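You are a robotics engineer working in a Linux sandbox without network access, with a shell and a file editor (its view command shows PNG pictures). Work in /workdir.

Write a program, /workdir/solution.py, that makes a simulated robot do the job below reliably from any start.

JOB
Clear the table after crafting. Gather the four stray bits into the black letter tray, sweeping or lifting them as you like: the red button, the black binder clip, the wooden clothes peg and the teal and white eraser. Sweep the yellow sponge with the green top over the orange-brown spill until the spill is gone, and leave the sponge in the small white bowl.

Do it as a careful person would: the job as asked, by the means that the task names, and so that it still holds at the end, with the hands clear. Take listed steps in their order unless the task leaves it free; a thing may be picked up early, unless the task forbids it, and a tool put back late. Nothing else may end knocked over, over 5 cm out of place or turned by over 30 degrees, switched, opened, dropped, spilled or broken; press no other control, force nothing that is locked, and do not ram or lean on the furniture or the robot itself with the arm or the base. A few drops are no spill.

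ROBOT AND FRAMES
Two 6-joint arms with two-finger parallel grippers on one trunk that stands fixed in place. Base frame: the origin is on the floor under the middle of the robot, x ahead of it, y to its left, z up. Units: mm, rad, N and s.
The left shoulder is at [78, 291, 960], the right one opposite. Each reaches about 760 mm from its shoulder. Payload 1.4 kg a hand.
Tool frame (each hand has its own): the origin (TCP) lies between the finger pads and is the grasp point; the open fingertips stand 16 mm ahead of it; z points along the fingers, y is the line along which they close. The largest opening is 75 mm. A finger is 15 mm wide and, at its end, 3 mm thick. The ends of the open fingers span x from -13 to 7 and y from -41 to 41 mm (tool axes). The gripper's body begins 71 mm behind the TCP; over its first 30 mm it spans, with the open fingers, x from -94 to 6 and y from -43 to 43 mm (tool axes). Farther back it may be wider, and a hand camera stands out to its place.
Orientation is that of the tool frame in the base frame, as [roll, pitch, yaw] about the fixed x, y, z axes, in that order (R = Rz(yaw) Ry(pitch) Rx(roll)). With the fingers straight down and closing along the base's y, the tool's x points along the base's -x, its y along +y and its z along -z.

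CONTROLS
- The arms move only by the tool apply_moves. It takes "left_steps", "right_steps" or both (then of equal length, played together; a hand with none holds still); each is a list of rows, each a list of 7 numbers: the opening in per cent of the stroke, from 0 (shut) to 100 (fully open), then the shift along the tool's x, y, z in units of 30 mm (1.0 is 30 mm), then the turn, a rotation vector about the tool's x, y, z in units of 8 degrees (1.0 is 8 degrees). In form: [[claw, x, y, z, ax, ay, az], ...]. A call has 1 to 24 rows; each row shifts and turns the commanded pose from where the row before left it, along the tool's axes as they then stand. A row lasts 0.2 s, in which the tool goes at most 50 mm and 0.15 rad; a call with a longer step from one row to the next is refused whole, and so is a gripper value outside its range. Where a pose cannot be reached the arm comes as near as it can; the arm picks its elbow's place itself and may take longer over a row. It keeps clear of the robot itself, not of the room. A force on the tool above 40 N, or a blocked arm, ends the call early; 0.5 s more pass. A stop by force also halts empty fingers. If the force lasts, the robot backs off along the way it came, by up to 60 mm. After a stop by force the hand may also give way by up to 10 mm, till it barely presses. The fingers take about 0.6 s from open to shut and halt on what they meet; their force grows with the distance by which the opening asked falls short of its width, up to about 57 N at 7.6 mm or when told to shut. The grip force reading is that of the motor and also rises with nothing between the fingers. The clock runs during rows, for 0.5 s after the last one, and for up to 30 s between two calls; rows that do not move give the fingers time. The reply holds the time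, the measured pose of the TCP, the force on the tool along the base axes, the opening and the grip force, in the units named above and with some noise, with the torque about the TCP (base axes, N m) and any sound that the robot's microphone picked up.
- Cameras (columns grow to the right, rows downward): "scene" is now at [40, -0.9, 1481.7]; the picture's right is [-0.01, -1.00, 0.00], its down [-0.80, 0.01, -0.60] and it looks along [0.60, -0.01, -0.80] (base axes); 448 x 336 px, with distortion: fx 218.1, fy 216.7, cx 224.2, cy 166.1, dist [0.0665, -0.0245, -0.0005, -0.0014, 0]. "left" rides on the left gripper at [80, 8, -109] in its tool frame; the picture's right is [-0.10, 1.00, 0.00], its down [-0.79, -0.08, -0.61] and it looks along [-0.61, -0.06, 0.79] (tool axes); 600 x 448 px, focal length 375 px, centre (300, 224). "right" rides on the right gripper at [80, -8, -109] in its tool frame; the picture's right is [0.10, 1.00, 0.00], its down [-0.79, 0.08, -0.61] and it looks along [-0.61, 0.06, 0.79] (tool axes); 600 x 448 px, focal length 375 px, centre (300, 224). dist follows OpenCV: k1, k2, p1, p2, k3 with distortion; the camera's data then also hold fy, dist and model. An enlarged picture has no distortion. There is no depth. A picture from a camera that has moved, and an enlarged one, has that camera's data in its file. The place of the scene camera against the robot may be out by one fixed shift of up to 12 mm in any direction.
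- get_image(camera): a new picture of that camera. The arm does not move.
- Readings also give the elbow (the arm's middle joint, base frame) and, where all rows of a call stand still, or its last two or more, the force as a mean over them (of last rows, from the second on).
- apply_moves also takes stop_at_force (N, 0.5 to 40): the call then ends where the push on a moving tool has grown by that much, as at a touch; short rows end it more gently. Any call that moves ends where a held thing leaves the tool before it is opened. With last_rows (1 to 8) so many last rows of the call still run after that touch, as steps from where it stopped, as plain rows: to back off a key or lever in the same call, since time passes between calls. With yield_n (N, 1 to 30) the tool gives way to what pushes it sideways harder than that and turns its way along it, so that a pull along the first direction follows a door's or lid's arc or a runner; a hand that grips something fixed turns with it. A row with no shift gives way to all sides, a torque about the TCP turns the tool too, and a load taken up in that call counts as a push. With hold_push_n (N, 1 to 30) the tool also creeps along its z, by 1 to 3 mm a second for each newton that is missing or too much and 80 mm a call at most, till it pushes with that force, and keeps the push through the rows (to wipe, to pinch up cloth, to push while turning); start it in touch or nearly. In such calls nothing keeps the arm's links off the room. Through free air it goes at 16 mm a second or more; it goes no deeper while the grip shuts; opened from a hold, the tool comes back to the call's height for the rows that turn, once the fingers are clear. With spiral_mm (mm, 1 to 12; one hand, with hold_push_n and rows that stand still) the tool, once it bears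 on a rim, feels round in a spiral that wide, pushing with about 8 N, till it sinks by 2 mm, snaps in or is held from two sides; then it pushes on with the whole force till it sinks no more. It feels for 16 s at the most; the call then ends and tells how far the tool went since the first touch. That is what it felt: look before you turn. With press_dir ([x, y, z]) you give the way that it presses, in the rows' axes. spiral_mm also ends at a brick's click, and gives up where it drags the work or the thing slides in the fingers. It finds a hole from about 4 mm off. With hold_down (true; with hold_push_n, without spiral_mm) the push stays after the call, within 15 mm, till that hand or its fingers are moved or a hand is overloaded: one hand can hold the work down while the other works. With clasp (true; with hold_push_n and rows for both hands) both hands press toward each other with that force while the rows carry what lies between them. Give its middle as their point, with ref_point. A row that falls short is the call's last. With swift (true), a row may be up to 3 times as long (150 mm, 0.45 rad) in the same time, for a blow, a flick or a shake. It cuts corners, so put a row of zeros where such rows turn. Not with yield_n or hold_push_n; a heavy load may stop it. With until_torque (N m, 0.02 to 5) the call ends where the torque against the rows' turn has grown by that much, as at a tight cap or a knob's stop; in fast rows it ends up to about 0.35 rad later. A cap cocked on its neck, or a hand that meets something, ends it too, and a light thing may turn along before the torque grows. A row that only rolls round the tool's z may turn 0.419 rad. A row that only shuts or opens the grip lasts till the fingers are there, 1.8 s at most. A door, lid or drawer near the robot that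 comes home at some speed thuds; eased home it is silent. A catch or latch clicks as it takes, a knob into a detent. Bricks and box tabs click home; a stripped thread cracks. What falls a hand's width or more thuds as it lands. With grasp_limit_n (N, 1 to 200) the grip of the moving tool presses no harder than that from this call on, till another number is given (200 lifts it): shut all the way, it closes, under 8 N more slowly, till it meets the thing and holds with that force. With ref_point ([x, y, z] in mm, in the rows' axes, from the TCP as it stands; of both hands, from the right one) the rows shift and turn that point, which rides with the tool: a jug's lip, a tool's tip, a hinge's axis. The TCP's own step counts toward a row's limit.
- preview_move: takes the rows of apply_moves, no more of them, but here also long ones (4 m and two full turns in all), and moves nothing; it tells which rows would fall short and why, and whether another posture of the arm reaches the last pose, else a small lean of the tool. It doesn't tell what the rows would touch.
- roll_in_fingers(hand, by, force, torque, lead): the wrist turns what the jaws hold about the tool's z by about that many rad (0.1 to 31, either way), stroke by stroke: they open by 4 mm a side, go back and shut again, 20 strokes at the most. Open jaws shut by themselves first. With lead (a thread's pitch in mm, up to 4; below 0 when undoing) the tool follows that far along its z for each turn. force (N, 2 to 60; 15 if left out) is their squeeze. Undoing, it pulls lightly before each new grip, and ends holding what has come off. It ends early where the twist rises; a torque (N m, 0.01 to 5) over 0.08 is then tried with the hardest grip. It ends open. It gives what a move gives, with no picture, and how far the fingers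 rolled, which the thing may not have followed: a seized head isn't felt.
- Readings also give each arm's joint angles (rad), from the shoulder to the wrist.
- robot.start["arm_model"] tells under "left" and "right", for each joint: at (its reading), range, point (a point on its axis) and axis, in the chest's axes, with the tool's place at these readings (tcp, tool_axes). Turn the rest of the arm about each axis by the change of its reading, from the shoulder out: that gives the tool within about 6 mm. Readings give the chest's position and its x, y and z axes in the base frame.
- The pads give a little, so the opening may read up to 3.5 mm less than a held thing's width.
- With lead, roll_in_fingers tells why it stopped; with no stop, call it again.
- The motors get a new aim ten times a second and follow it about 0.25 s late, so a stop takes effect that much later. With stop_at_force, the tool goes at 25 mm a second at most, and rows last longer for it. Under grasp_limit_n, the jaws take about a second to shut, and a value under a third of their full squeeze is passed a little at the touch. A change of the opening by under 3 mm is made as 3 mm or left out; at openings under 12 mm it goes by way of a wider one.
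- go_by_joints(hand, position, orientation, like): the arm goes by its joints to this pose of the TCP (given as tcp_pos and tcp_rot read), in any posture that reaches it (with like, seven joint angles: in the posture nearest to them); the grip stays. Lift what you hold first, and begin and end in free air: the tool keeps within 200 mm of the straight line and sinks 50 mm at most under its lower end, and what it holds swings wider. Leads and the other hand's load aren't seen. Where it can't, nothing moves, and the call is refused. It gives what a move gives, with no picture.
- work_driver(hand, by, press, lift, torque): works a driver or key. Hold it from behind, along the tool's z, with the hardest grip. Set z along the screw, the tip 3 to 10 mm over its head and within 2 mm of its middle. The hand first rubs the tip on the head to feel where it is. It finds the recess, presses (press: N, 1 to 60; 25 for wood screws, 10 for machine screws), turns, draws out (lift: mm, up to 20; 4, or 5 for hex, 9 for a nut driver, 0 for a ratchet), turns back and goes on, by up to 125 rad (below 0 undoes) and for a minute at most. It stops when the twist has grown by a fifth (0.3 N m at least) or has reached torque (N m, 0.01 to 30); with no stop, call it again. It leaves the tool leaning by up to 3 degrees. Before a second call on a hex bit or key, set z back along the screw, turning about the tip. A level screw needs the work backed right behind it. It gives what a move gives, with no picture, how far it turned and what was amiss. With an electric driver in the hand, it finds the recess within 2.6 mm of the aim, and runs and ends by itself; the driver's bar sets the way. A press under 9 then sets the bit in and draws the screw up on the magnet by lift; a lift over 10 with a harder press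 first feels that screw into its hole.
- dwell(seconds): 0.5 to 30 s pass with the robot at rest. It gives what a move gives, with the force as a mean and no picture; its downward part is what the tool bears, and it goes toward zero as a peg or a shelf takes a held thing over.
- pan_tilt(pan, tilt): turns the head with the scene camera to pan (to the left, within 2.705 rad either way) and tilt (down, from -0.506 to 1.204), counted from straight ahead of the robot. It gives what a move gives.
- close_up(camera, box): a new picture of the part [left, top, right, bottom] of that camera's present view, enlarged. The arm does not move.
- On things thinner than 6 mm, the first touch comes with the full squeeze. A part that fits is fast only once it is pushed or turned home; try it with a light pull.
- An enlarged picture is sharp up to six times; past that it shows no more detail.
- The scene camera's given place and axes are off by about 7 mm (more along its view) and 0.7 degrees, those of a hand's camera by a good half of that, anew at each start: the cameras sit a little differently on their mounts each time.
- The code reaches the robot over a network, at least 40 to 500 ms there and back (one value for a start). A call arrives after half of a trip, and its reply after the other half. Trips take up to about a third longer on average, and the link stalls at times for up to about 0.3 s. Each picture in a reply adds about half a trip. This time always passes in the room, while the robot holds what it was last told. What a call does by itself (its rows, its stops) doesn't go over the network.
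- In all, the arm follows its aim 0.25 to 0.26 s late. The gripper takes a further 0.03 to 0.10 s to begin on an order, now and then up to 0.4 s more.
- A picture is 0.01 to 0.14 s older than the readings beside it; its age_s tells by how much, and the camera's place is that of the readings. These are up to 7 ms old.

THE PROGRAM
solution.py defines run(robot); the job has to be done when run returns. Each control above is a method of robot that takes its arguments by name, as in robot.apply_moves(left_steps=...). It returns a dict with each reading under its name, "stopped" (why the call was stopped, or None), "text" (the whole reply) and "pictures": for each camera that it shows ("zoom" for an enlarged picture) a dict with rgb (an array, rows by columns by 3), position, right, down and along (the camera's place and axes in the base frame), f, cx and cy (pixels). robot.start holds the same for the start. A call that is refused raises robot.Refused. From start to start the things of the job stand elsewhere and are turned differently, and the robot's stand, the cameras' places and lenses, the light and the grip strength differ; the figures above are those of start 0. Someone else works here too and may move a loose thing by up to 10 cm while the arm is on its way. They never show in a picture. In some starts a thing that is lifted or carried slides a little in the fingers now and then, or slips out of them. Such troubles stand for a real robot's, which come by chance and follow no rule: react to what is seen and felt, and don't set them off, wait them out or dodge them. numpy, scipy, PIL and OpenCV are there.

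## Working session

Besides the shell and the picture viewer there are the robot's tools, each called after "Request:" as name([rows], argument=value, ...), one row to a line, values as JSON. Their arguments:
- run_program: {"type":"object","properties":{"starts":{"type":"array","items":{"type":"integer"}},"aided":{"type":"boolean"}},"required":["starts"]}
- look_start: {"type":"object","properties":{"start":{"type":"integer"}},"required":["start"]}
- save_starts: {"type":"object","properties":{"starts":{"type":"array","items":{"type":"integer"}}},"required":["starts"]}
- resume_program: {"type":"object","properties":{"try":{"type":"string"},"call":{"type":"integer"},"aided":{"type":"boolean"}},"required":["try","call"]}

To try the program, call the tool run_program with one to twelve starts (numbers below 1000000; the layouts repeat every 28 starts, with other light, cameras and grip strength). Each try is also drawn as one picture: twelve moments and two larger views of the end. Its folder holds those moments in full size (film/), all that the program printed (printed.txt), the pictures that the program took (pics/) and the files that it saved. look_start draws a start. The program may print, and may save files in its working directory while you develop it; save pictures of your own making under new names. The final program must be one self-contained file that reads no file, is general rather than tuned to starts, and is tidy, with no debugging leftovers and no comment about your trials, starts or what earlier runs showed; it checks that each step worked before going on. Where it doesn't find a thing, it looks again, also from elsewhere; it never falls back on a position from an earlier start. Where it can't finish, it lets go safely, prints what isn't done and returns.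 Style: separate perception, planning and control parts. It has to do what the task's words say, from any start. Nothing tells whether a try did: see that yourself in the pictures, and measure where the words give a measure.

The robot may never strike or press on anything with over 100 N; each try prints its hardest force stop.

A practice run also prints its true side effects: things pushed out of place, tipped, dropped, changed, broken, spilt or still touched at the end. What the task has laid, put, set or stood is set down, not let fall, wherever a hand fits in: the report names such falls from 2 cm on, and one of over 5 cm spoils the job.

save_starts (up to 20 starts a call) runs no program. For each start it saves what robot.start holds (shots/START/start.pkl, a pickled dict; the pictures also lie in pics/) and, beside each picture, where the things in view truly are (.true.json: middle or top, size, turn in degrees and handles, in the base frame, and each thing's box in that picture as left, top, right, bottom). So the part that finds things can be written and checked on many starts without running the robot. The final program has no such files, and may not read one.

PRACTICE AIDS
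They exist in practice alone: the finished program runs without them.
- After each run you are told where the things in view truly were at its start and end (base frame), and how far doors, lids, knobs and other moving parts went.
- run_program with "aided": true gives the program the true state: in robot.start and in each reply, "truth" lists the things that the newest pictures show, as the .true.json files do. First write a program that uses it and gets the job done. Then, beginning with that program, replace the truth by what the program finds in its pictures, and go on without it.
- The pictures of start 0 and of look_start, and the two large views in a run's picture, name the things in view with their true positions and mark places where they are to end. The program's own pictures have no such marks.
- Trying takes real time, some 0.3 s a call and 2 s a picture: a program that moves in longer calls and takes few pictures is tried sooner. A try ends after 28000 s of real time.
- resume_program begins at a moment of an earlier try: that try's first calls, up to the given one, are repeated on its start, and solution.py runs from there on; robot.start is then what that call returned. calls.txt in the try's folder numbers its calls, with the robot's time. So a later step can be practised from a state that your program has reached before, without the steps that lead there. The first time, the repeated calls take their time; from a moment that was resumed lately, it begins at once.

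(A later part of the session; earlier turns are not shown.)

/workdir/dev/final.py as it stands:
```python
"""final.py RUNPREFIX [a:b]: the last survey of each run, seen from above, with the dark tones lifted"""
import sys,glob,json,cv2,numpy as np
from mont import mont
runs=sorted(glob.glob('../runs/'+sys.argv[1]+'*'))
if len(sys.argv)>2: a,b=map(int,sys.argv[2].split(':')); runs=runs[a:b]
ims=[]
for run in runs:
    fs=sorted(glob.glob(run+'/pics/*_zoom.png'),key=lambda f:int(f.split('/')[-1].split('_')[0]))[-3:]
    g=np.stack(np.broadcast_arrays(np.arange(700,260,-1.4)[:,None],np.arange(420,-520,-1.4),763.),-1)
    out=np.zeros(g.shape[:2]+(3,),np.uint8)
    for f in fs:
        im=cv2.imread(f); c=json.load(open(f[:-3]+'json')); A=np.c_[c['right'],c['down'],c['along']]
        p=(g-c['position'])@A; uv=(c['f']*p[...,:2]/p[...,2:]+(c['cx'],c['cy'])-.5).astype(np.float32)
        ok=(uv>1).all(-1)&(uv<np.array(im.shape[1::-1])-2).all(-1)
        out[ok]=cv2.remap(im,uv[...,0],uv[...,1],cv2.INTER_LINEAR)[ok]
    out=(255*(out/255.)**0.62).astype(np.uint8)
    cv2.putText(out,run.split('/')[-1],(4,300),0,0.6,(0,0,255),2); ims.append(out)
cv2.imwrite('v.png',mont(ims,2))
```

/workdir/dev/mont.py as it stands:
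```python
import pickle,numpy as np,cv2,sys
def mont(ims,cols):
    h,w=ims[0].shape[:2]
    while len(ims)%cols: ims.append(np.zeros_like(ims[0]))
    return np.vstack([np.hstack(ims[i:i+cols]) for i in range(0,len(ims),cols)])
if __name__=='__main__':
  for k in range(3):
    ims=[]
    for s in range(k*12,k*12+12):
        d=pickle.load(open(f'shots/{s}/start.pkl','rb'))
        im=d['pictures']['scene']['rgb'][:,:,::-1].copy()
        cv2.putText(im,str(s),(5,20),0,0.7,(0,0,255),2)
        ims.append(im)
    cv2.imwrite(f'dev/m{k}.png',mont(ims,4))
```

View /workdir/dev/v1.png

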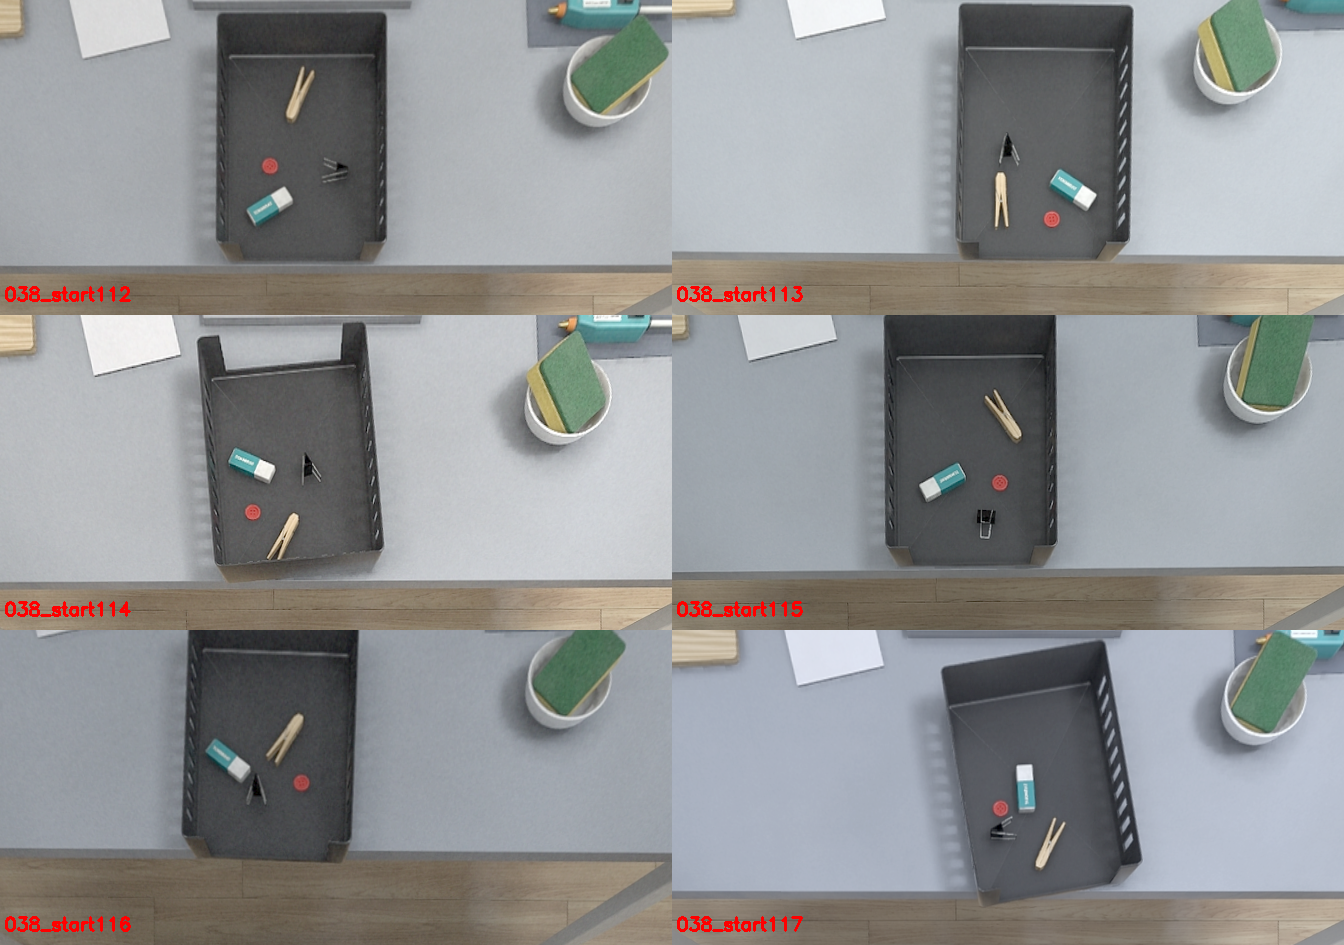

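View /workdir/dev/v2.png

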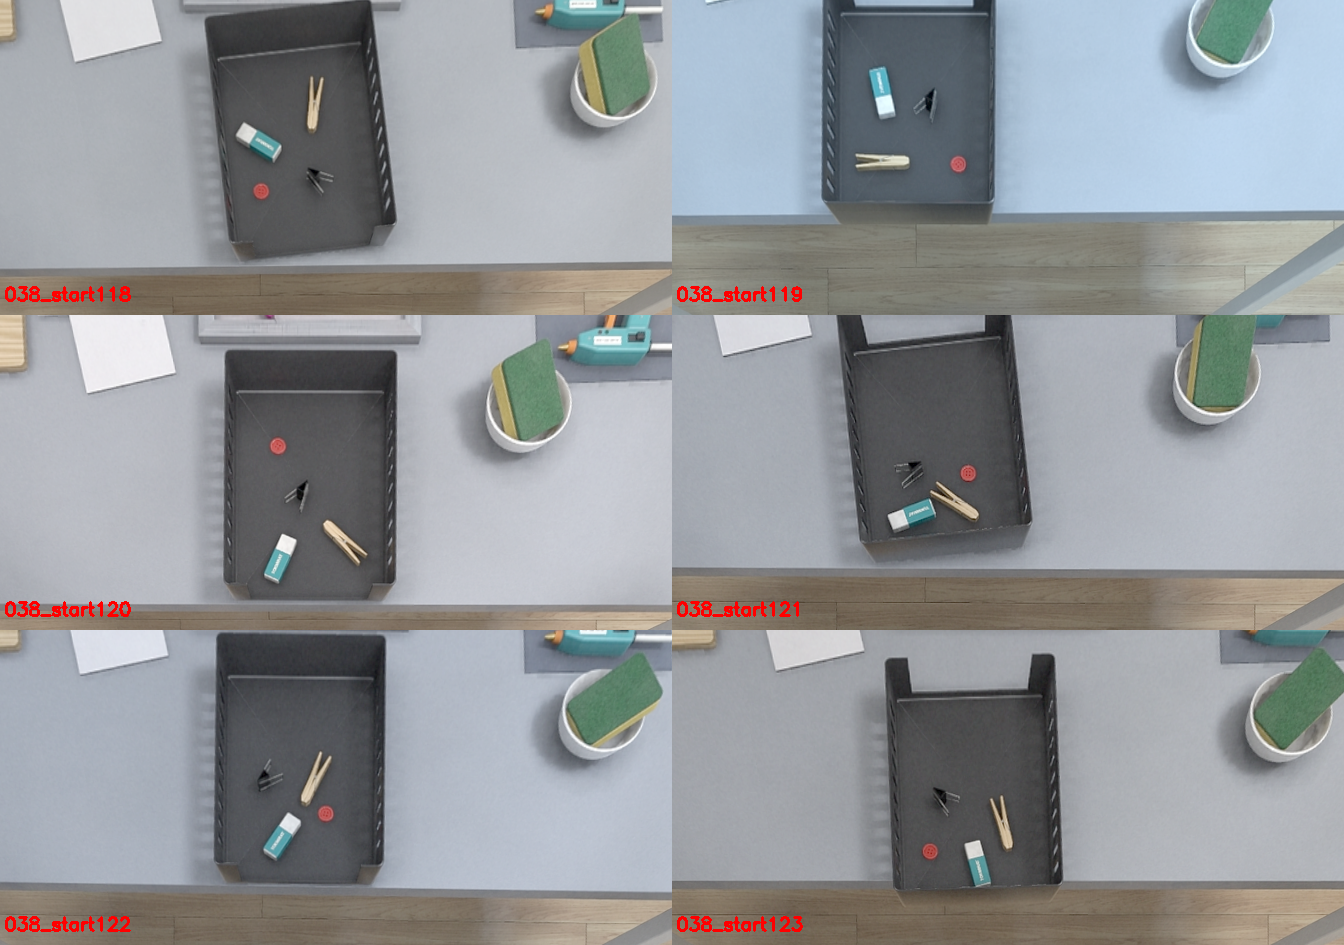

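Request:
run_program(starts=[124,125,126,127,128,129,130,131,132,133,134,135], aided=false)

```text
start 124: the program ran to its end; ended at 558 s after 324 calls; force stops 0; side effects: none; picture: runs/039_start124/film.png
truly, at the start (base frame, mm): button middle [384.0, 258.0, 762.0], turned -129.0 degrees; letter tray middle [490.0, 50.0, 792.0], turned -90.0 degrees; binder clip middle [495.0, 290.0, 772.0], turned 30.0 degrees; clothes peg middle [503.0, 232.0, 765.0], turned 150.0 degrees; eraser middle [481.0, 349.0, 766.0], turned 89.0 degrees; sponge middle [479.0, -386.0, 776.0]; small bowl middle [560.0, -270.0, 783.0], turned -90.0 degrees; clothes peg jaw middle [495.0, 227.0, 765.0], turned to -0.0 degrees (shut 0.0, open 22.0); binder clip jaw middle [495.0, 302.0, 772.0], turned to -0.0 degrees (shut 0.0, open 40.0)
truly, at the end (base frame, mm): button middle [421.0, 132.0, 766.0], turned 55.0 degrees; letter tray middle [490.0, 50.0, 792.0], turned -90.0 degrees; clothes peg middle [417.0, 66.0, 769.0], turned -169.0 degrees; eraser middle [454.0, 5.0, 770.0], turned 72.0 degrees; sponge middle [566.0, -276.0, 809.0]; small bowl middle [560.0, -270.0, 783.0], turned -90.0 degrees
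truly, parts that move: clothes peg jaw turns from 0 (shut) to 22 (open) degrees: -0 at the start, -0 to -0 on the way, -0 at the end; binder clip jaw turns from 0 (shut) to 40 (open) degrees: -0 at the start, -0 to 12.9 on the way, -0 at the end; glue gun switch slides from 0 (shut) to 8 (open) mm: 0 at the start, 0 to 0 on the way, 0 at the end; loaded glue stick slides from 0 (shut) to 50 (open) mm: 0 at the start, 0 to 0 on the way, 0 at the end; glue gun trigger slides from 0 (shut) to 12 (open) mm: -0 at the start, -0 to -0 on the way, -0 at the end
Setback: the button is not where it was seen.
Setback: it has slipped from the fingers.
Setback: it has slipped from the fingers.

start 125: the program ran to its end; ended at 503 s after 306 calls; force stops 0; side effects: none; picture: runs/039_start125/film.png
truly, at the start (base frame, mm): button middle [536.0, 201.0, 762.0], turned 133.0 degrees; letter tray middle [542.0, 3.0, 792.0], turned 102.0 degrees; binder clip middle [476.0, 233.0, 772.0], turned -140.0 degrees; clothes peg middle [606.0, 333.0, 765.0], turned -15.0 degrees; eraser middle [460.0, 304.0, 766.0], turned -131.0 degrees; sponge middle [532.0, -455.0, 776.0]; small bowl middle [649.0, -230.0, 783.0], turned -94.0 degrees; binder clip jaw middle [478.0, 221.0, 772.0], turned to -0.0 degrees (shut 0.0, open 40.0)
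truly, at the end (base frame, mm): button middle [442.0, 37.0, 766.0], turned 15.0 degrees; letter tray middle [541.0, 1.0, 792.0], turned 103.0 degrees; clothes peg middle [533.0, -25.0, 769.0], turned -30.0 degrees; eraser middle [453.0, 2.0, 770.0], turned -132.0 degrees; sponge middle [658.0, -226.0, 809.0]; small bowl middle [649.0, -230.0, 783.0], turned -94.0 degrees
truly, parts that move: binder clip jaw turns from 0 (shut) to 40 (open) degrees: -0 at the start, -0 to 16.6 on the way, -0 at the end; clothes peg jaw turns from 0 (shut) to 22 (open) degrees: -0 at the start, -0 to -0 on the way, -0 at the end; glue gun switch slides from 0 (shut) to 8 (open) mm: 0 at the start, 0 to 0 on the way, 0 at the end; glue gun trigger slides from 0 (shut) to 12 (open) mm: -0 at the start, -0 to -0 on the way, -0 at the end; loaded glue stick slides from 0 (shut) to 50 (open) mm: 0 at the start, 0 to 0 on the way, 0 at the end

start 126: the program ran to its end; ended at 582 s after 313 calls; force stops 0; side effects: none; picture: runs/039_start126/film.png
truly, at the start (base frame, mm): button middle [426.0, 199.0, 762.0], turned 35.0 degrees; letter tray middle [440.0, 0.0, 792.0], turned -90.0 degrees; binder clip middle [329.0, 147.0, 772.0], turned -154.0 degrees; clothes peg middle [519.0, 331.0, 765.0], turned 42.0 degrees; eraser middle [384.0, 285.0, 766.0], turned -6.0 degrees; sponge middle [341.0, -324.0, 776.0]; small bowl middle [528.0, -375.0, 783.0], turned 76.0 degrees; binder clip jaw middle [329.0, 135.0, 772.0], turned to -0.0 degrees (shut 0.0, open 40.0); clothes peg jaw middle [517.0, 340.0, 765.0], turned to -0.0 degrees (shut 0.0, open 22.0)
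truly, at the end (base frame, mm): letter tray middle [440.0, 0.0, 792.0], turned -90.0 degrees; clothes peg middle [382.0, -27.0, 769.0], turned 41.0 degrees; eraser middle [494.0, 42.0, 770.0], turned -112.0 degrees; sponge middle [529.0, -366.0, 809.0]; small bowl middle [528.0, -375.0, 783.0], turned 76.0 degrees
truly, parts that move: binder clip jaw turns from 0 (shut) to 40 (open) degrees: -0 at the start, -0 to 8.1 on the way, -0 at the end; clothes peg jaw turns from 0 (shut) to 22 (open) degrees: -0 at the start, -0 to -0 on the way, -0 at the end; glue gun switch slides from 0 (shut) to 8 (open) mm: 0 at the start, 0 to 0 on the way, 0 at the end; loaded glue stick slides from 0 (shut) to 50 (open) mm: 0 at the start, 0 to 0 on the way, 0 at the end; glue gun trigger slides from 0 (shut) to 12 (open) mm: -0 at the start, -0 to -0 on the way, -0 at the end

start 127: the program ran to its end; ended at 486 s after 302 calls; force stops 0; side effects: none; picture: runs/039_start127/film.png
truly, at the start (base frame, mm): button middle [382.0, 183.0, 762.0], turned -101.0 degrees; letter tray middle [466.0, 23.0, 792.0], turned 97.0 degrees; binder clip middle [504.0, 198.0, 772.0], turned 73.0 degrees; clothes peg middle [557.0, 309.0, 765.0], turned -44.0 degrees; eraser middle [477.0, 281.0, 766.0], turned 24.0 degrees; sponge middle [438.0, -433.0, 776.0]; small bowl middle [582.0, -237.0, 783.0], turned -70.0 degrees; binder clip jaw middle [496.0, 206.0, 772.0], turned to -0.0 degrees (shut 0.0, open 40.0); clothes peg jaw middle [566.0, 312.0, 765.0], turned to -0.0 degrees (shut 0.0, open 22.0)
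truly, at the end (base frame, mm): letter tray middle [466.0, 23.0, 792.0], turned 97.0 degrees; eraser middle [392.0, 57.0, 770.0], turned -36.0 degrees; sponge middle [590.0, -240.0, 809.0]; small bowl middle [582.0, -237.0, 783.0], turned -70.0 degrees
truly, parts that move: binder clip jaw turns from 0 (shut) to 40 (open) degrees: -0 at the start, -0 to 19.5 on the way, -0 at the end; clothes peg jaw turns from 0 (shut) to 22 (open) degrees: -0 at the start, -0 to -0 on the way, -0 at the end; glue gun switch slides from 0 (shut) to 8 (open) mm: 0 at the start, 0 to 0 on the way, 0 at the end; glue gun trigger slides from 0 (shut) to 12 (open) mm: -0 at the start, -0 to -0 on the way, -0 at the end; loaded glue stick slides from 0 (shut) to 50 (open) mm: 0 at the start, 0 to 0 on the way, 0 at the end

start 128: the program ran to its end; ended at 519 s after 305 calls; force stops 0; side effects: none; picture: runs/039_start128/film.png
truly, at the start (base frame, mm): button middle [359.0, 156.0, 762.0], turned -7.0 degrees; letter tray middle [455.0, 2.0, 792.0], turned -100.0 degrees; binder clip middle [432.0, 254.0, 772.0], turned -108.0 degrees; clothes peg middle [489.0, 318.0, 765.0], turned 158.0 degrees; eraser middle [382.0, 400.0, 766.0], turned 50.0 degrees; sponge middle [341.0, -433.0, 776.0]; small bowl middle [523.0, -366.0, 783.0], turned -164.0 degrees; binder clip jaw middle [440.0, 245.0, 772.0], turned to -0.0 degrees (shut 0.0, open 40.0); clothes peg jaw middle [481.0, 312.0, 765.0], turned to -0.0 degrees (shut 0.0, open 22.0)
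truly, at the end (base frame, mm): letter tray middle [455.0, 2.0, 792.0], turned -100.0 degrees; clothes peg middle [381.0, -4.0, 769.0], turned -141.0 degrees; eraser middle [372.0, 55.0, 770.0], turned -11.0 degrees; sponge middle [525.0, -375.0, 809.0]; small bowl middle [523.0, -366.0, 783.0], turned -164.0 degrees
truly, parts that move: binder clip jaw turns from 0 (shut) to 40 (open) degrees: -0 at the start, -0 to 11.7 on the way, -0 at the end; clothes peg jaw turns from 0 (shut) to 22 (open) degrees: -0 at the start, -0 to -0 on the way, -0 at the end; glue gun switch slides from 0 (shut) to 8 (open) mm: 0 at the start, 0 to 0 on the way, 0 at the end; loaded glue stick slides from 0 (shut) to 50 (open) mm: 0 at the start, 0 to 0 on the way, 0 at the end; glue gun trigger slides from 0 (shut) to 12 (open) mm: -0 at the start, -0 to -0 on the way, -0 at the end

start 129: the program ran to its end; ended at 522 s after 327 calls; force stops 0; side effects: none; picture: runs/039_start129/film.png
truly, at the start (base frame, mm): button middle [419.0, 187.0, 762.0], turned 11.0 degrees; letter tray middle [516.0, 38.0, 792.0], turned 84.0 degrees; binder clip middle [430.0, 297.0, 772.0], turned 170.0 degrees; clothes peg middle [567.0, 240.0, 765.0], turned 88.0 degrees; eraser middle [467.0, 347.0, 766.0], turned -174.0 degrees; sponge middle [455.0, -342.0, 776.0]; small bowl middle [580.0, -231.0, 783.0], turned -6.0 degrees; binder clip jaw middle [422.0, 288.0, 772.0], turned to -0.0 degrees (shut 0.0, open 40.0)
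truly, at the end (base frame, mm): letter tray middle [516.0, 38.0, 792.0], turned 84.0 degrees; clothes peg middle [536.0, 82.0, 769.0], turned -137.0 degrees; eraser middle [471.0, 105.0, 770.0], turned 126.0 degrees; sponge middle [587.0, -235.0, 809.0]; small bowl middle [580.0, -231.0, 783.0], turned -6.0 degrees
truly, parts that move: binder clip jaw turns from 0 (shut) to 40 (open) degrees: -0 at the start, -0 to 12.6 on the way, -0 at the end; clothes peg jaw turns from 0 (shut) to 22 (open) degrees: -0 at the start, -0 to -0 on the way, -0 at the end; glue gun switch slides from 0 (shut) to 8 (open) mm: 0 at the start, 0 to 0 on the way, 0 at the end; glue gun trigger slides from 0 (shut) to 12 (open) mm: -0 at the start, -0 to -0 on the way, -0 at the end; loaded glue stick slides from 0 (shut) to 50 (open) mm: 0 at the start, 0 to 0 on the way, 0 at the end

start 130: the program ran to its end; ended at 605 s after 323 calls; force stops 0; side effects: none; picture: runs/039_start130/film.png
truly, at the start (base frame, mm): button middle [315.0, 241.0, 762.0], turned -107.0 degrees; letter tray middle [440.0, 50.0, 792.0], turned -90.0 degrees; binder clip middle [494.0, 204.0, 772.0], turned -16.0 degrees; clothes peg middle [525.0, 271.0, 765.0], turned 48.0 degrees; eraser middle [372.0, 289.0, 766.0], turned -47.0 degrees; sponge middle [328.0, -346.0, 776.0]; small bowl middle [495.0, -385.0, 783.0], turned -169.0 degrees; binder clip jaw middle [502.0, 212.0, 772.0], turned to -0.0 degrees (shut 0.0, open 40.0); clothes peg jaw middle [522.0, 280.0, 765.0], turned to -0.0 degrees (shut 0.0, open 22.0)
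truly, at the end (base frame, mm): button middle [427.0, 66.0, 766.0], turned -107.0 degrees; letter tray middle [440.0, 50.0, 792.0], turned -90.0 degrees; clothes peg middle [398.0, 3.0, 769.0], turned 63.0 degrees; eraser middle [373.0, 86.0, 770.0], turned -47.0 degrees; sponge middle [495.0, -377.0, 809.0]; small bowl middle [495.0, -385.0, 783.0], turned -169.0 degrees
truly, parts that move: binder clip jaw turns from 0 (shut) to 40 (open) degrees: -0 at the start, -0 to 12.4 on the way, -0 at the end; clothes peg jaw turns from 0 (shut) to 22 (open) degrees: -0 at the start, -0 to -0 on the way, -0 at the end; glue gun switch slides from 0 (shut) to 8 (open) mm: 0 at the start, 0 to 0 on the way, 0 at the end; loaded glue stick slides from 0 (shut) to 50 (open) mm: 0 at the start, 0 to 0 on the way, 0 at the end; glue gun trigger slides from 0 (shut) to 12 (open) mm: -0 at the start, -0 to -0 on the way, -0 at the end

start 131: the program ran to its end; ended at 546 s after 311 calls; force stops 0; side effects: none; picture: runs/039_start131/film.png
truly, at the start (base frame, mm): button middle [442.0, 293.0, 762.0], turned -107.0 degrees; letter tray middle [484.0, 1.0, 792.0], turned 97.0 degrees; binder clip middle [569.0, 275.0, 772.0], turned -123.0 degrees; clothes peg middle [515.0, 271.0, 765.0], turned -127.0 degrees; eraser middle [437.0, 358.0, 766.0], turned -20.0 degrees; sponge middle [435.0, -387.0, 776.0]; small bowl middle [563.0, -419.0, 783.0], turned -82.0 degrees; clothes peg jaw middle [519.0, 263.0, 765.0], turned to -0.0 degrees (shut 0.0, open 22.0)
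truly, at the end (base frame, mm): button middle [454.0, 62.0, 766.0], turned -94.0 degrees; letter tray middle [484.0, 1.0, 792.0], turned 97.0 degrees; clothes peg middle [440.0, -21.0, 769.0], turned -127.0 degrees; eraser middle [499.0, 47.0, 770.0], turned -139.0 degrees; sponge middle [571.0, -417.0, 809.0]; small bowl middle [563.0, -419.0, 783.0], turned -82.0 degrees
truly, parts that move: clothes peg jaw turns from 0 (shut) to 22 (open) degrees: -0 at the start, -0 to -0 on the way, -0 at the end; binder clip jaw turns from 0 (shut) to 40 (open) degrees: -0 at the start, -0 to 11 on the way, -0 at the end; glue gun switch slides from 0 (shut) to 8 (open) mm: 0 at the start, 0 to 0 on the way, 0 at the end; loaded glue stick slides from 0 (shut) to 50 (open) mm: 0 at the start, 0 to 0 on the way, 0 at the end; glue gun trigger slides from 0 (shut) to 12 (open) mm: -0 at the start, -0 to -0 on the way, -0 at the end

start 132: the program ran to its end; ended at 589 s after 350 calls; force stops 0; side effects: none; picture: runs/039_start132/film.png
truly, at the start (base frame, mm): button middle [443.0, 306.0, 762.0], turned 60.0 degrees; letter tray middle [490.0, 0.0, 792.0], turned -90.0 degrees; binder clip middle [548.0, 267.0, 772.0], turned 86.0 degrees; clothes peg middle [489.0, 284.0, 765.0], turned 75.0 degrees; eraser middle [454.0, 149.0, 766.0], turned -24.0 degrees; sponge middle [425.0, -417.0, 776.0]; small bowl middle [561.0, -375.0, 783.0], turned 169.0 degrees; clothes peg jaw middle [482.0, 290.0, 765.0], turned to -0.0 degrees (shut 0.0, open 22.0); binder clip jaw middle [538.0, 274.0, 772.0], turned to -0.0 degrees (shut 0.0, open 40.0)
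truly, at the end (base frame, mm): button middle [482.0, 30.0, 766.0], turned 180.0 degrees; letter tray middle [489.0, 0.0, 792.0], turned -90.0 degrees; binder clip middle [400.0, 23.0, 776.0], turned 164.0 degrees; clothes peg middle [455.0, -39.0, 769.0], turned -120.0 degrees; eraser middle [543.0, -28.0, 770.0], turned 12.0 degrees; sponge middle [596.0, -423.0, 809.0]; small bowl middle [588.0, -420.0, 783.0], turned 169.0 degrees
truly, parts that move: clothes peg jaw turns from 0 (shut) to 22 (open) degrees: -0 at the start, -0 to -0 on the way, -0 at the end; binder clip jaw turns from 0 (shut) to 40 (open) degrees: -0 at the start, -0 to 8.8 on the way, -0 at the end; glue gun switch slides from 0 (shut) to 8 (open) mm: 0 at the start, 0 to 0 on the way, 0 at the end; loaded glue stick slides from 0 (shut) to 50 (open) mm: 0 at the start, 0 to 0 on the way, 0 at the end; glue gun trigger slides from 0 (shut) to 12 (open) mm: -0 at the start, -0 to -0 on the way, -0 at the end
Setback: the bowl has been moved.

start 133: the program ran to its end; ended at 513 s after 310 calls; force stops 0; side effects: none; picture: runs/039_start133/film.png
truly, at the start (base frame, mm): button middle [446.0, 195.0, 762.0], turned 56.0 degrees; letter tray middle [478.0, -46.0, 792.0], turned 85.0 degrees; binder clip middle [398.0, 261.0, 772.0], turned -89.0 degrees; clothes peg middle [401.0, 157.0, 765.0], turned 5.0 degrees; eraser middle [325.0, 198.0, 766.0], turned -159.0 degrees; sponge middle [392.0, -431.0, 776.0]; small bowl middle [529.0, -347.0, 783.0], turned 14.0 degrees; binder clip jaw middle [409.0, 255.0, 772.0], turned to -0.0 degrees (shut 0.0, open 40.0); clothes peg jaw middle [405.0, 165.0, 765.0], turned to -0.0 degrees (shut 0.0, open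 22.0)
truly, at the end (base frame, mm): letter tray middle [478.0, -46.0, 792.0], turned 85.0 degrees; clothes peg middle [387.0, -25.0, 769.0], turned -41.0 degrees; eraser middle [415.0, 16.0, 770.0], turned 140.0 degrees; sponge middle [538.0, -345.0, 809.0]; small bowl middle [529.0, -347.0, 783.0], turned 14.0 degrees
truly, parts that move: binder clip jaw turns from 0 (shut) to 40 (open) degrees: -0 at the start, -0 to 9.5 on the way, -0 at the end; clothes peg jaw turns from 0 (shut) to 22 (open) degrees: -0 at the start, -0 to -0 on the way, -0 at the end; glue gun switch slides from 0 (shut) to 8 (open) mm: 0 at the start, 0 to 0 on the way, 0 at the end; glue gun trigger slides from 0 (shut) to 12 (open) mm: -0 at the start, -0 to -0 on the way, -0 at the end; loaded glue stick slides from 0 (shut) to 50 (open) mm: 0 at the start, 0 to 0 on the way, 0 at the end

start 134: the program ran to its end; ended at 507 s after 314 calls; force stops 0; side effects: none; picture: runs/039_start134/film.png
truly, at the start (base frame, mm): button middle [514.0, 224.0, 762.0], turned -15.0 degrees; letter tray middle [490.0, 30.0, 792.0], turned -86.0 degrees; binder clip middle [477.0, 293.0, 772.0], turned -156.0 degrees; clothes peg middle [596.0, 197.0, 765.0], turned 174.0 degrees; eraser middle [385.0, 413.0, 766.0], turned 159.0 degrees; sponge middle [414.0, -432.0, 776.0]; small bowl middle [574.0, -226.0, 783.0], turned -101.0 degrees
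truly, at the end (base frame, mm): button middle [452.0, -10.0, 766.0], turned 15.0 degrees; letter tray middle [490.0, 30.0, 792.0], turned -86.0 degrees; clothes peg middle [535.0, 41.0, 769.0], turned -172.0 degrees; eraser middle [396.0, 47.0, 770.0], turned -171.0 degrees; sponge middle [579.0, -220.0, 809.0]; small bowl middle [574.0, -226.0, 783.0], turned -101.0 degrees
truly, parts that move: clothes peg jaw turns from 0 (shut) to 22 (open) degrees: -0 at the start, -0 to -0 on the way, -0 at the end; binder clip jaw turns from 0 (shut) to 40 (open) degrees: -0 at the start, -0 to 11.1 on the way, -0 at the end; glue gun switch slides from 0 (shut) to 8 (open) mm: 0 at the start, 0 to 0 on the way, 0 at the end; glue gun trigger slides from 0 (shut) to 12 (open) mm: -0 at the start, -0 to -0 on the way, -0 at the end; loaded glue stick slides from 0 (shut) to 50 (open) mm: 0 at the start, 0 to 0 on the way, 0 at the end

start 135: the program ran to its end; ended at 649 s after 323 calls; force stops 0; side effects: none; picture: runs/039_start135/film.png
truly, at the start (base frame, mm): button middle [505.0, 273.0, 762.0], turned -130.0 degrees; letter tray middle [502.0, 61.0, 792.0], turned 80.0 degrees; binder clip middle [553.0, 242.0, 772.0], turned 74.0 degrees; clothes peg middle [418.0, 268.0, 765.0], turned -109.0 degrees; eraser middle [352.0, 284.0, 766.0], turned -92.0 degrees; sponge middle [381.0, -270.0, 776.0]; small bowl middle [506.0, -393.0, 783.0], turned 169.0 degrees; clothes peg jaw middle [424.0, 261.0, 765.0], turned to -0.0 degrees (shut 0.0, open 22.0); binder clip jaw middle [545.0, 250.0, 772.0], turned to -0.0 degrees (shut 0.0, open 40.0)
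truly, at the end (base frame, mm): letter tray middle [502.0, 61.0, 792.0], turned 80.0 degrees; binder clip middle [490.0, 102.0, 776.0], turned -107.0 degrees; clothes peg middle [423.0, 39.0, 769.0], turned -123.0 degrees; eraser middle [423.0, 122.0, 770.0], turned 164.0 degrees; sponge middle [505.0, -401.0, 809.0]; small bowl middle [506.0, -393.0, 783.0], turned 169.0 degrees
truly, parts that move: clothes peg jaw turns from 0 (shut) to 22 (open) degrees: -0 at the start, -0 to -0 on the way, -0 at the end; binder clip jaw turns from 0 (shut) to 40 (open) degrees: -0 at the start, -0 to 15.6 on the way, -0 at the end; glue gun switch slides from 0 (shut) to 8 (open) mm: 0 at the start, 0 to 0 on the way, 0 at the end; loaded glue stick slides from 0 (shut) to 50 (open) mm: 0 at the start, 0 to 0 on the way, 0 at the end; glue gun trigger slides from 0 (shut) to 12 (open) mm: -0 at the start, -0 to -0 on the way, -0 at the end
```

```bash
cd /workdir/dev; python3 final.py 039 0:6; cp v.png v1.png; python3 final.py 039 6:12; cp v.png v2.png
```

```text
(no output)
```

View /workdir/dev/v1.png

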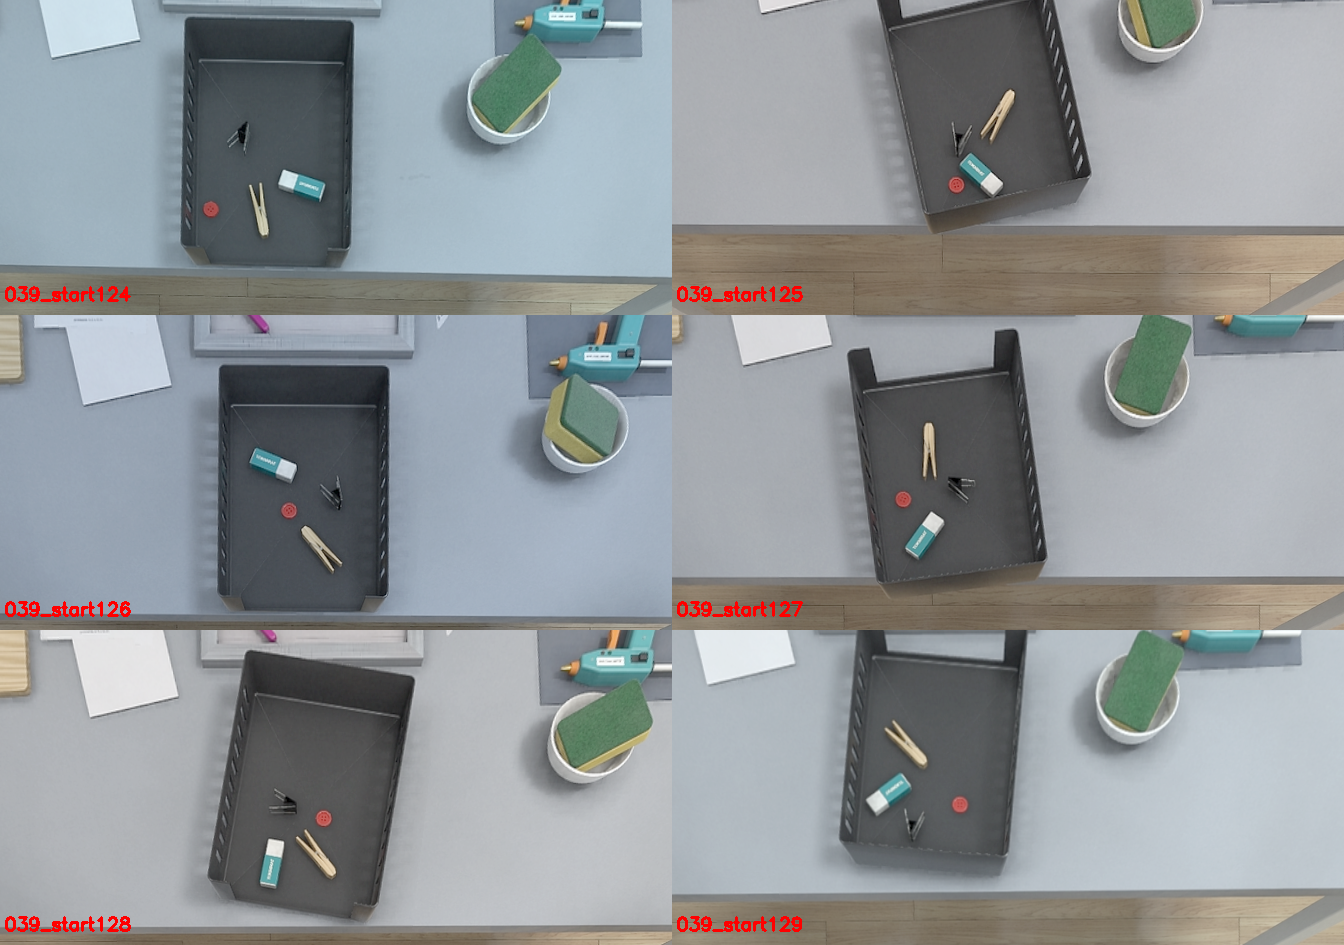

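View /workdir/dev/v2.png

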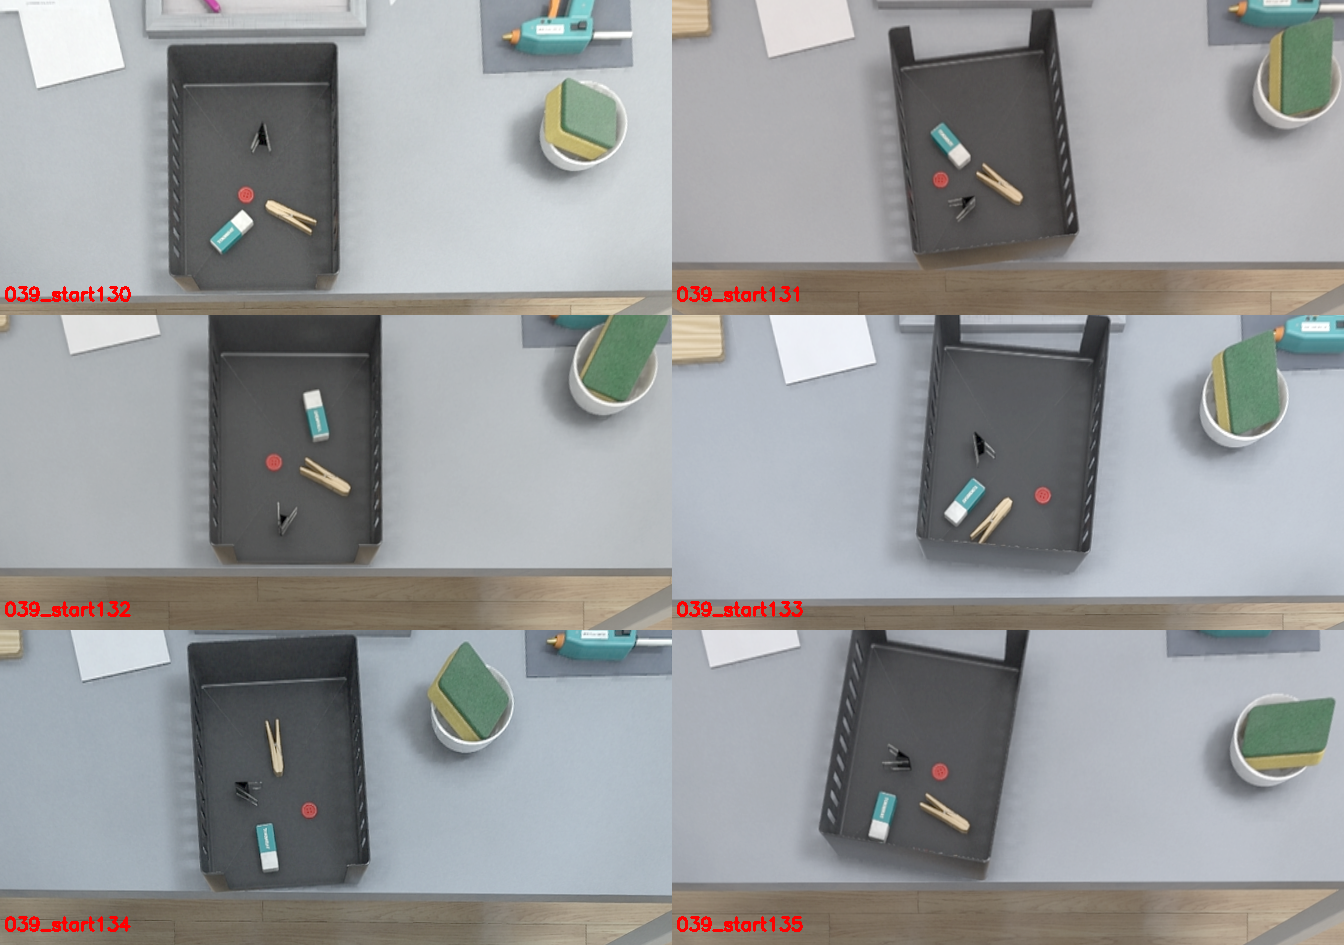

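```bash
cd /workdir/dev; cat > resid.py <<'E'
"""resid.py RUNPREFIX...: the spill's place in the last survey of each run, with the contrast stretched"""
import sys,glob,json,cv2,numpy as np
from mont import mont
runs=[r for a in sys.argv[1:] for r in sorted(glob.glob('../runs/'+a+'*'))]
def ortho(fs,g):
    out=np.zeros(g.shape[:2]+(3,),np.float32)
    for f in fs:
        im=cv2.imread(f); c=json.load(open(f[:-3]+'json')); A=np.c_[c['right'],c['down'],c['along']]
        p=(g-c['position'])@A; uv=(c['f']*p[...,:2]/p[...,2:]+(c['cx'],c['cy'])-.5).astype(np.float32)
        ok=(uv>1).all(-1)&(uv<np.array(im.shape[1::-1])-2).all(-1)
        out[ok]=cv2.remap(im,uv[...,0],uv[...,1],cv2.INTER_LINEAR)[ok]
    return out
ims=[]
for run in runs:
    fs=sorted(glob.glob(run+'/pics/*_zoom.png'),key=lambda f:int(f.split('/')[-1].split('_')[0]))
    g=np.stack(np.broadcast_arrays(np.arange(560,340,-1.)[:,None],np.arange(-80,-330,-1.),760.),-1)
    a=ortho(fs[:3],g); med=np.median(a.reshape(-1,3),0); r=a/med; t=(r[...,2]-r[...,0])/(r.mean(-1)+1e-3); L=r.mean(-1)
    m=((t>.4)&(L>.5)&(r[...,2]-r[...,1]>.12)).astype(np.uint8); n,lab,st,cen=cv2.connectedComponentsWithStats(m); k=1+np.argmax(st[1:,4])
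    c=g[int(cen[k][1]),int(cen[k][0])]
    g=c+np.stack(np.broadcast_arrays(np.arange(55,-55,-1.)[:,None],np.arange(55,-55,-1.),0.),-1)
    row=[]; tints=[]
    for part in (fs[:3],fs[-3:]):
        a=ortho(part,g); 
        if not row: med=np.median(a[:10].reshape(-1,3),0)
        r=a/med; tints.append(((r[...,2]-r[...,0])/(r.mean(-1)+1e-3),r.mean(-1))); row.append(np.clip(128+(r-1)*(128 if not row else 900),0,255).astype(np.uint8))
    sp=tints[0][0]>.3; t=cv2.GaussianBlur(tints[1][0]-np.median(tints[1][0]),(0,0),1.); 
    print(run[8:],'area',sp.sum(),'tint0 %.2f'%tints[0][0][sp].mean(),'left mean %.4f max %.3f'%(t[sp].mean(),t[sp].max()))
    im=np.concatenate(row,1); cv2.putText(im,run[-3:],(2,12),0,.4,(0,0,255),1); ims.append(im)
cv2.imwrite('v.png',mont(ims,6))
E
python3 resid.py 038 039
```

```text
038_start112 area 3344 tint0 0.70 left mean 0.0011 max 0.017
038_start113 area 3173 tint0 0.58 left mean 0.0001 max 0.011
038_start114 area 3051 tint0 0.58 left mean -0.0007 max 0.014
038_start115 area 3421 tint0 0.71 left mean -0.0004 max 0.013
038_start116 area 3351 tint0 0.71 left mean 0.0021 max 0.026
038_start117 area 3194 tint0 0.67 left mean -0.0050 max 0.022
038_start118 area 3258 tint0 0.69 left mean 0.0013 max 0.011
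038_start119 area 3411 tint0 0.66 left mean -0.0001 max 0.010
038_start120 area 3093 tint0 0.59 left mean 0.0004 max 0.012
038_start121 area 3477 tint0 0.70 left mean 0.0011 max 0.014
038_start122 area 2988 tint0 0.59 left mean 0.0008 max 0.014
038_start123 area 3278 tint0 0.69 left mean -0.0006 max 0.013
039_start124 area 3259 tint0 0.70 left mean 0.0009 max 0.012
039_start125 area 3425 tint0 0.68 left mean 0.0004 max 0.011
039_start126 area 3314 tint0 0.72 left mean 0.0001 max 0.015
039_start127 area 3132 tint0 0.60 left mean 0.0006 max 0.010
039_start128 area 3397 tint0 0.69 left mean -0.0007 max 0.008
039_start129 area 3028 tint0 0.59 left mean 0.0002 max 0.008
039_start130 area 3335 tint0 0.69 left mean -0.0002 max 0.012
039_start131 area 3275 tint0 0.69 left mean 0.0026 max 0.012
039_start132 area 3393 tint0 0.69 left mean 0.0012 max 0.010
039_start133 area 3134 tint0 0.59 left mean 0.0002 max 0.010
039_start134 area 3005 tint0 0.61 left mean 0.0002 max 0.013
039_start135 area 3493 tint0 0.69 left mean 0.0009 max 0.012
```

View /workdir/dev/v.png

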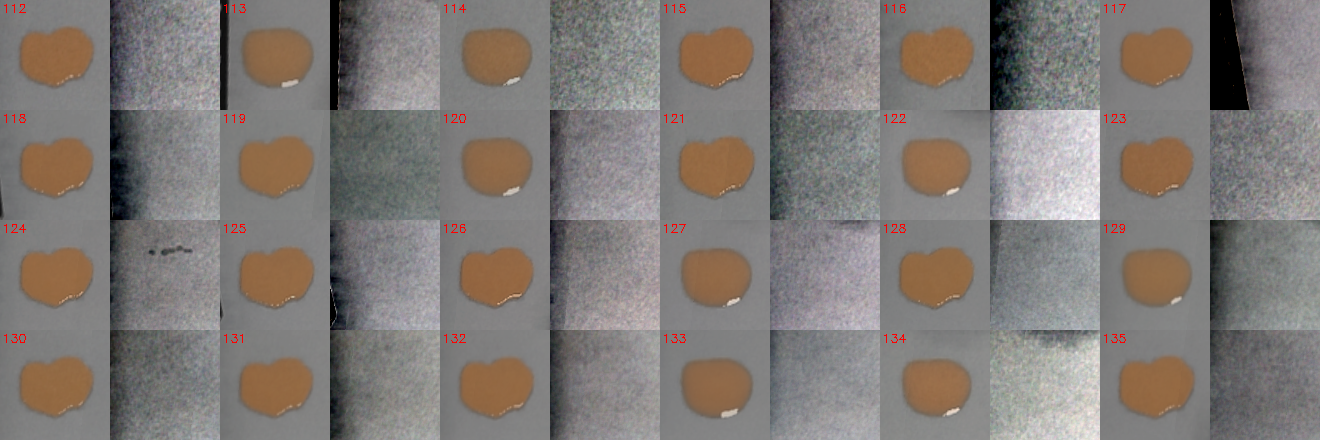

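```bash
cd /workdir/dev; grep -n close_up ../runs/039_start124/calls.txt | tail -8 | cut -c1-150; ls ../runs/039_start124/pics | grep zoom.png | sort -n | tail -8; cat > t_wet.py <<'E'
import sys,glob,json,cv2,numpy as np
from mont import mont
def ortho(fs,g):
    out=np.zeros(g.shape[:2]+(3,),np.float32)
    for f in fs:
        im=cv2.imread(f); c=json.load(open(f[:-3]+'json')); A=np.c_[c['right'],c['down'],c['along']]
        p=(g-c['position'])@A; uv=(c['f']*p[...,:2]/p[...,2:]+(c['cx'],c['cy'])-.5).astype(np.float32)
        ok=(uv>1).all(-1)&(uv<np.array(im.shape[1::-1])-2).all(-1)
        out[ok]=cv2.remap(im,uv[...,0],uv[...,1],cv2.INTER_LINEAR)[ok]
    return out
run='../runs/039_start124'
fs=sorted(glob.glob(run+'/pics/*_zoom.png'),key=lambda f:int(f.split('/')[-1].split('_')[0]))
g=np.stack(np.broadcast_arrays(np.arange(520,390,-.5)[:,None],np.arange(-80,-230,-.5),760.),-1)
ims=[]
for part in (fs[:3],fs[-5:-4],fs[-4:-3],fs[-3:]):
    a=ortho(part,g); med=np.median(a.reshape(-1,3),0); r=a/(med+1e-3)
    print(part[0],json.load(open(part[0][:-3]+'json'))['f'],cv2.GaussianBlur(r,(0,0),2)[20:-20,60:-20].min((0,1)))
    ims.append(np.clip(128+(r-1)*600,0,255).astype(np.uint8))
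cv2.imwrite('v.png',mont(ims,4))
E
python3 t_wet.py
```

```text
216:216 376.5 s close_up
217:217 376.6 s close_up
218:218 376.8 s close_up
303:303 522.1 s close_up
308:308 533.1 s close_up
321:321 555.3 s close_up
322:322 555.4 s close_up
323:323 555.6 s close_up
253_zoom.png
254_zoom.png
255_zoom.png
346_zoom.png
352_zoom.png
365_zoom.png
366_zoom.png
367_zoom.png
../runs/039_start124/pics/006_zoom.png 590.2 [0.5253827 0.5937285 0.5626278]
../runs/039_start124/pics/346_zoom.png 1437.4 [0.5599293  0.55525756 0.5515167 ]
../runs/039_start124/pics/352_zoom.png 969.3 [0.6139893  0.61646736 0.611131  ]
../runs/039_start124/pics/365_zoom.png 590.2 [0.58585966 0.5864742  0.57856804]
```

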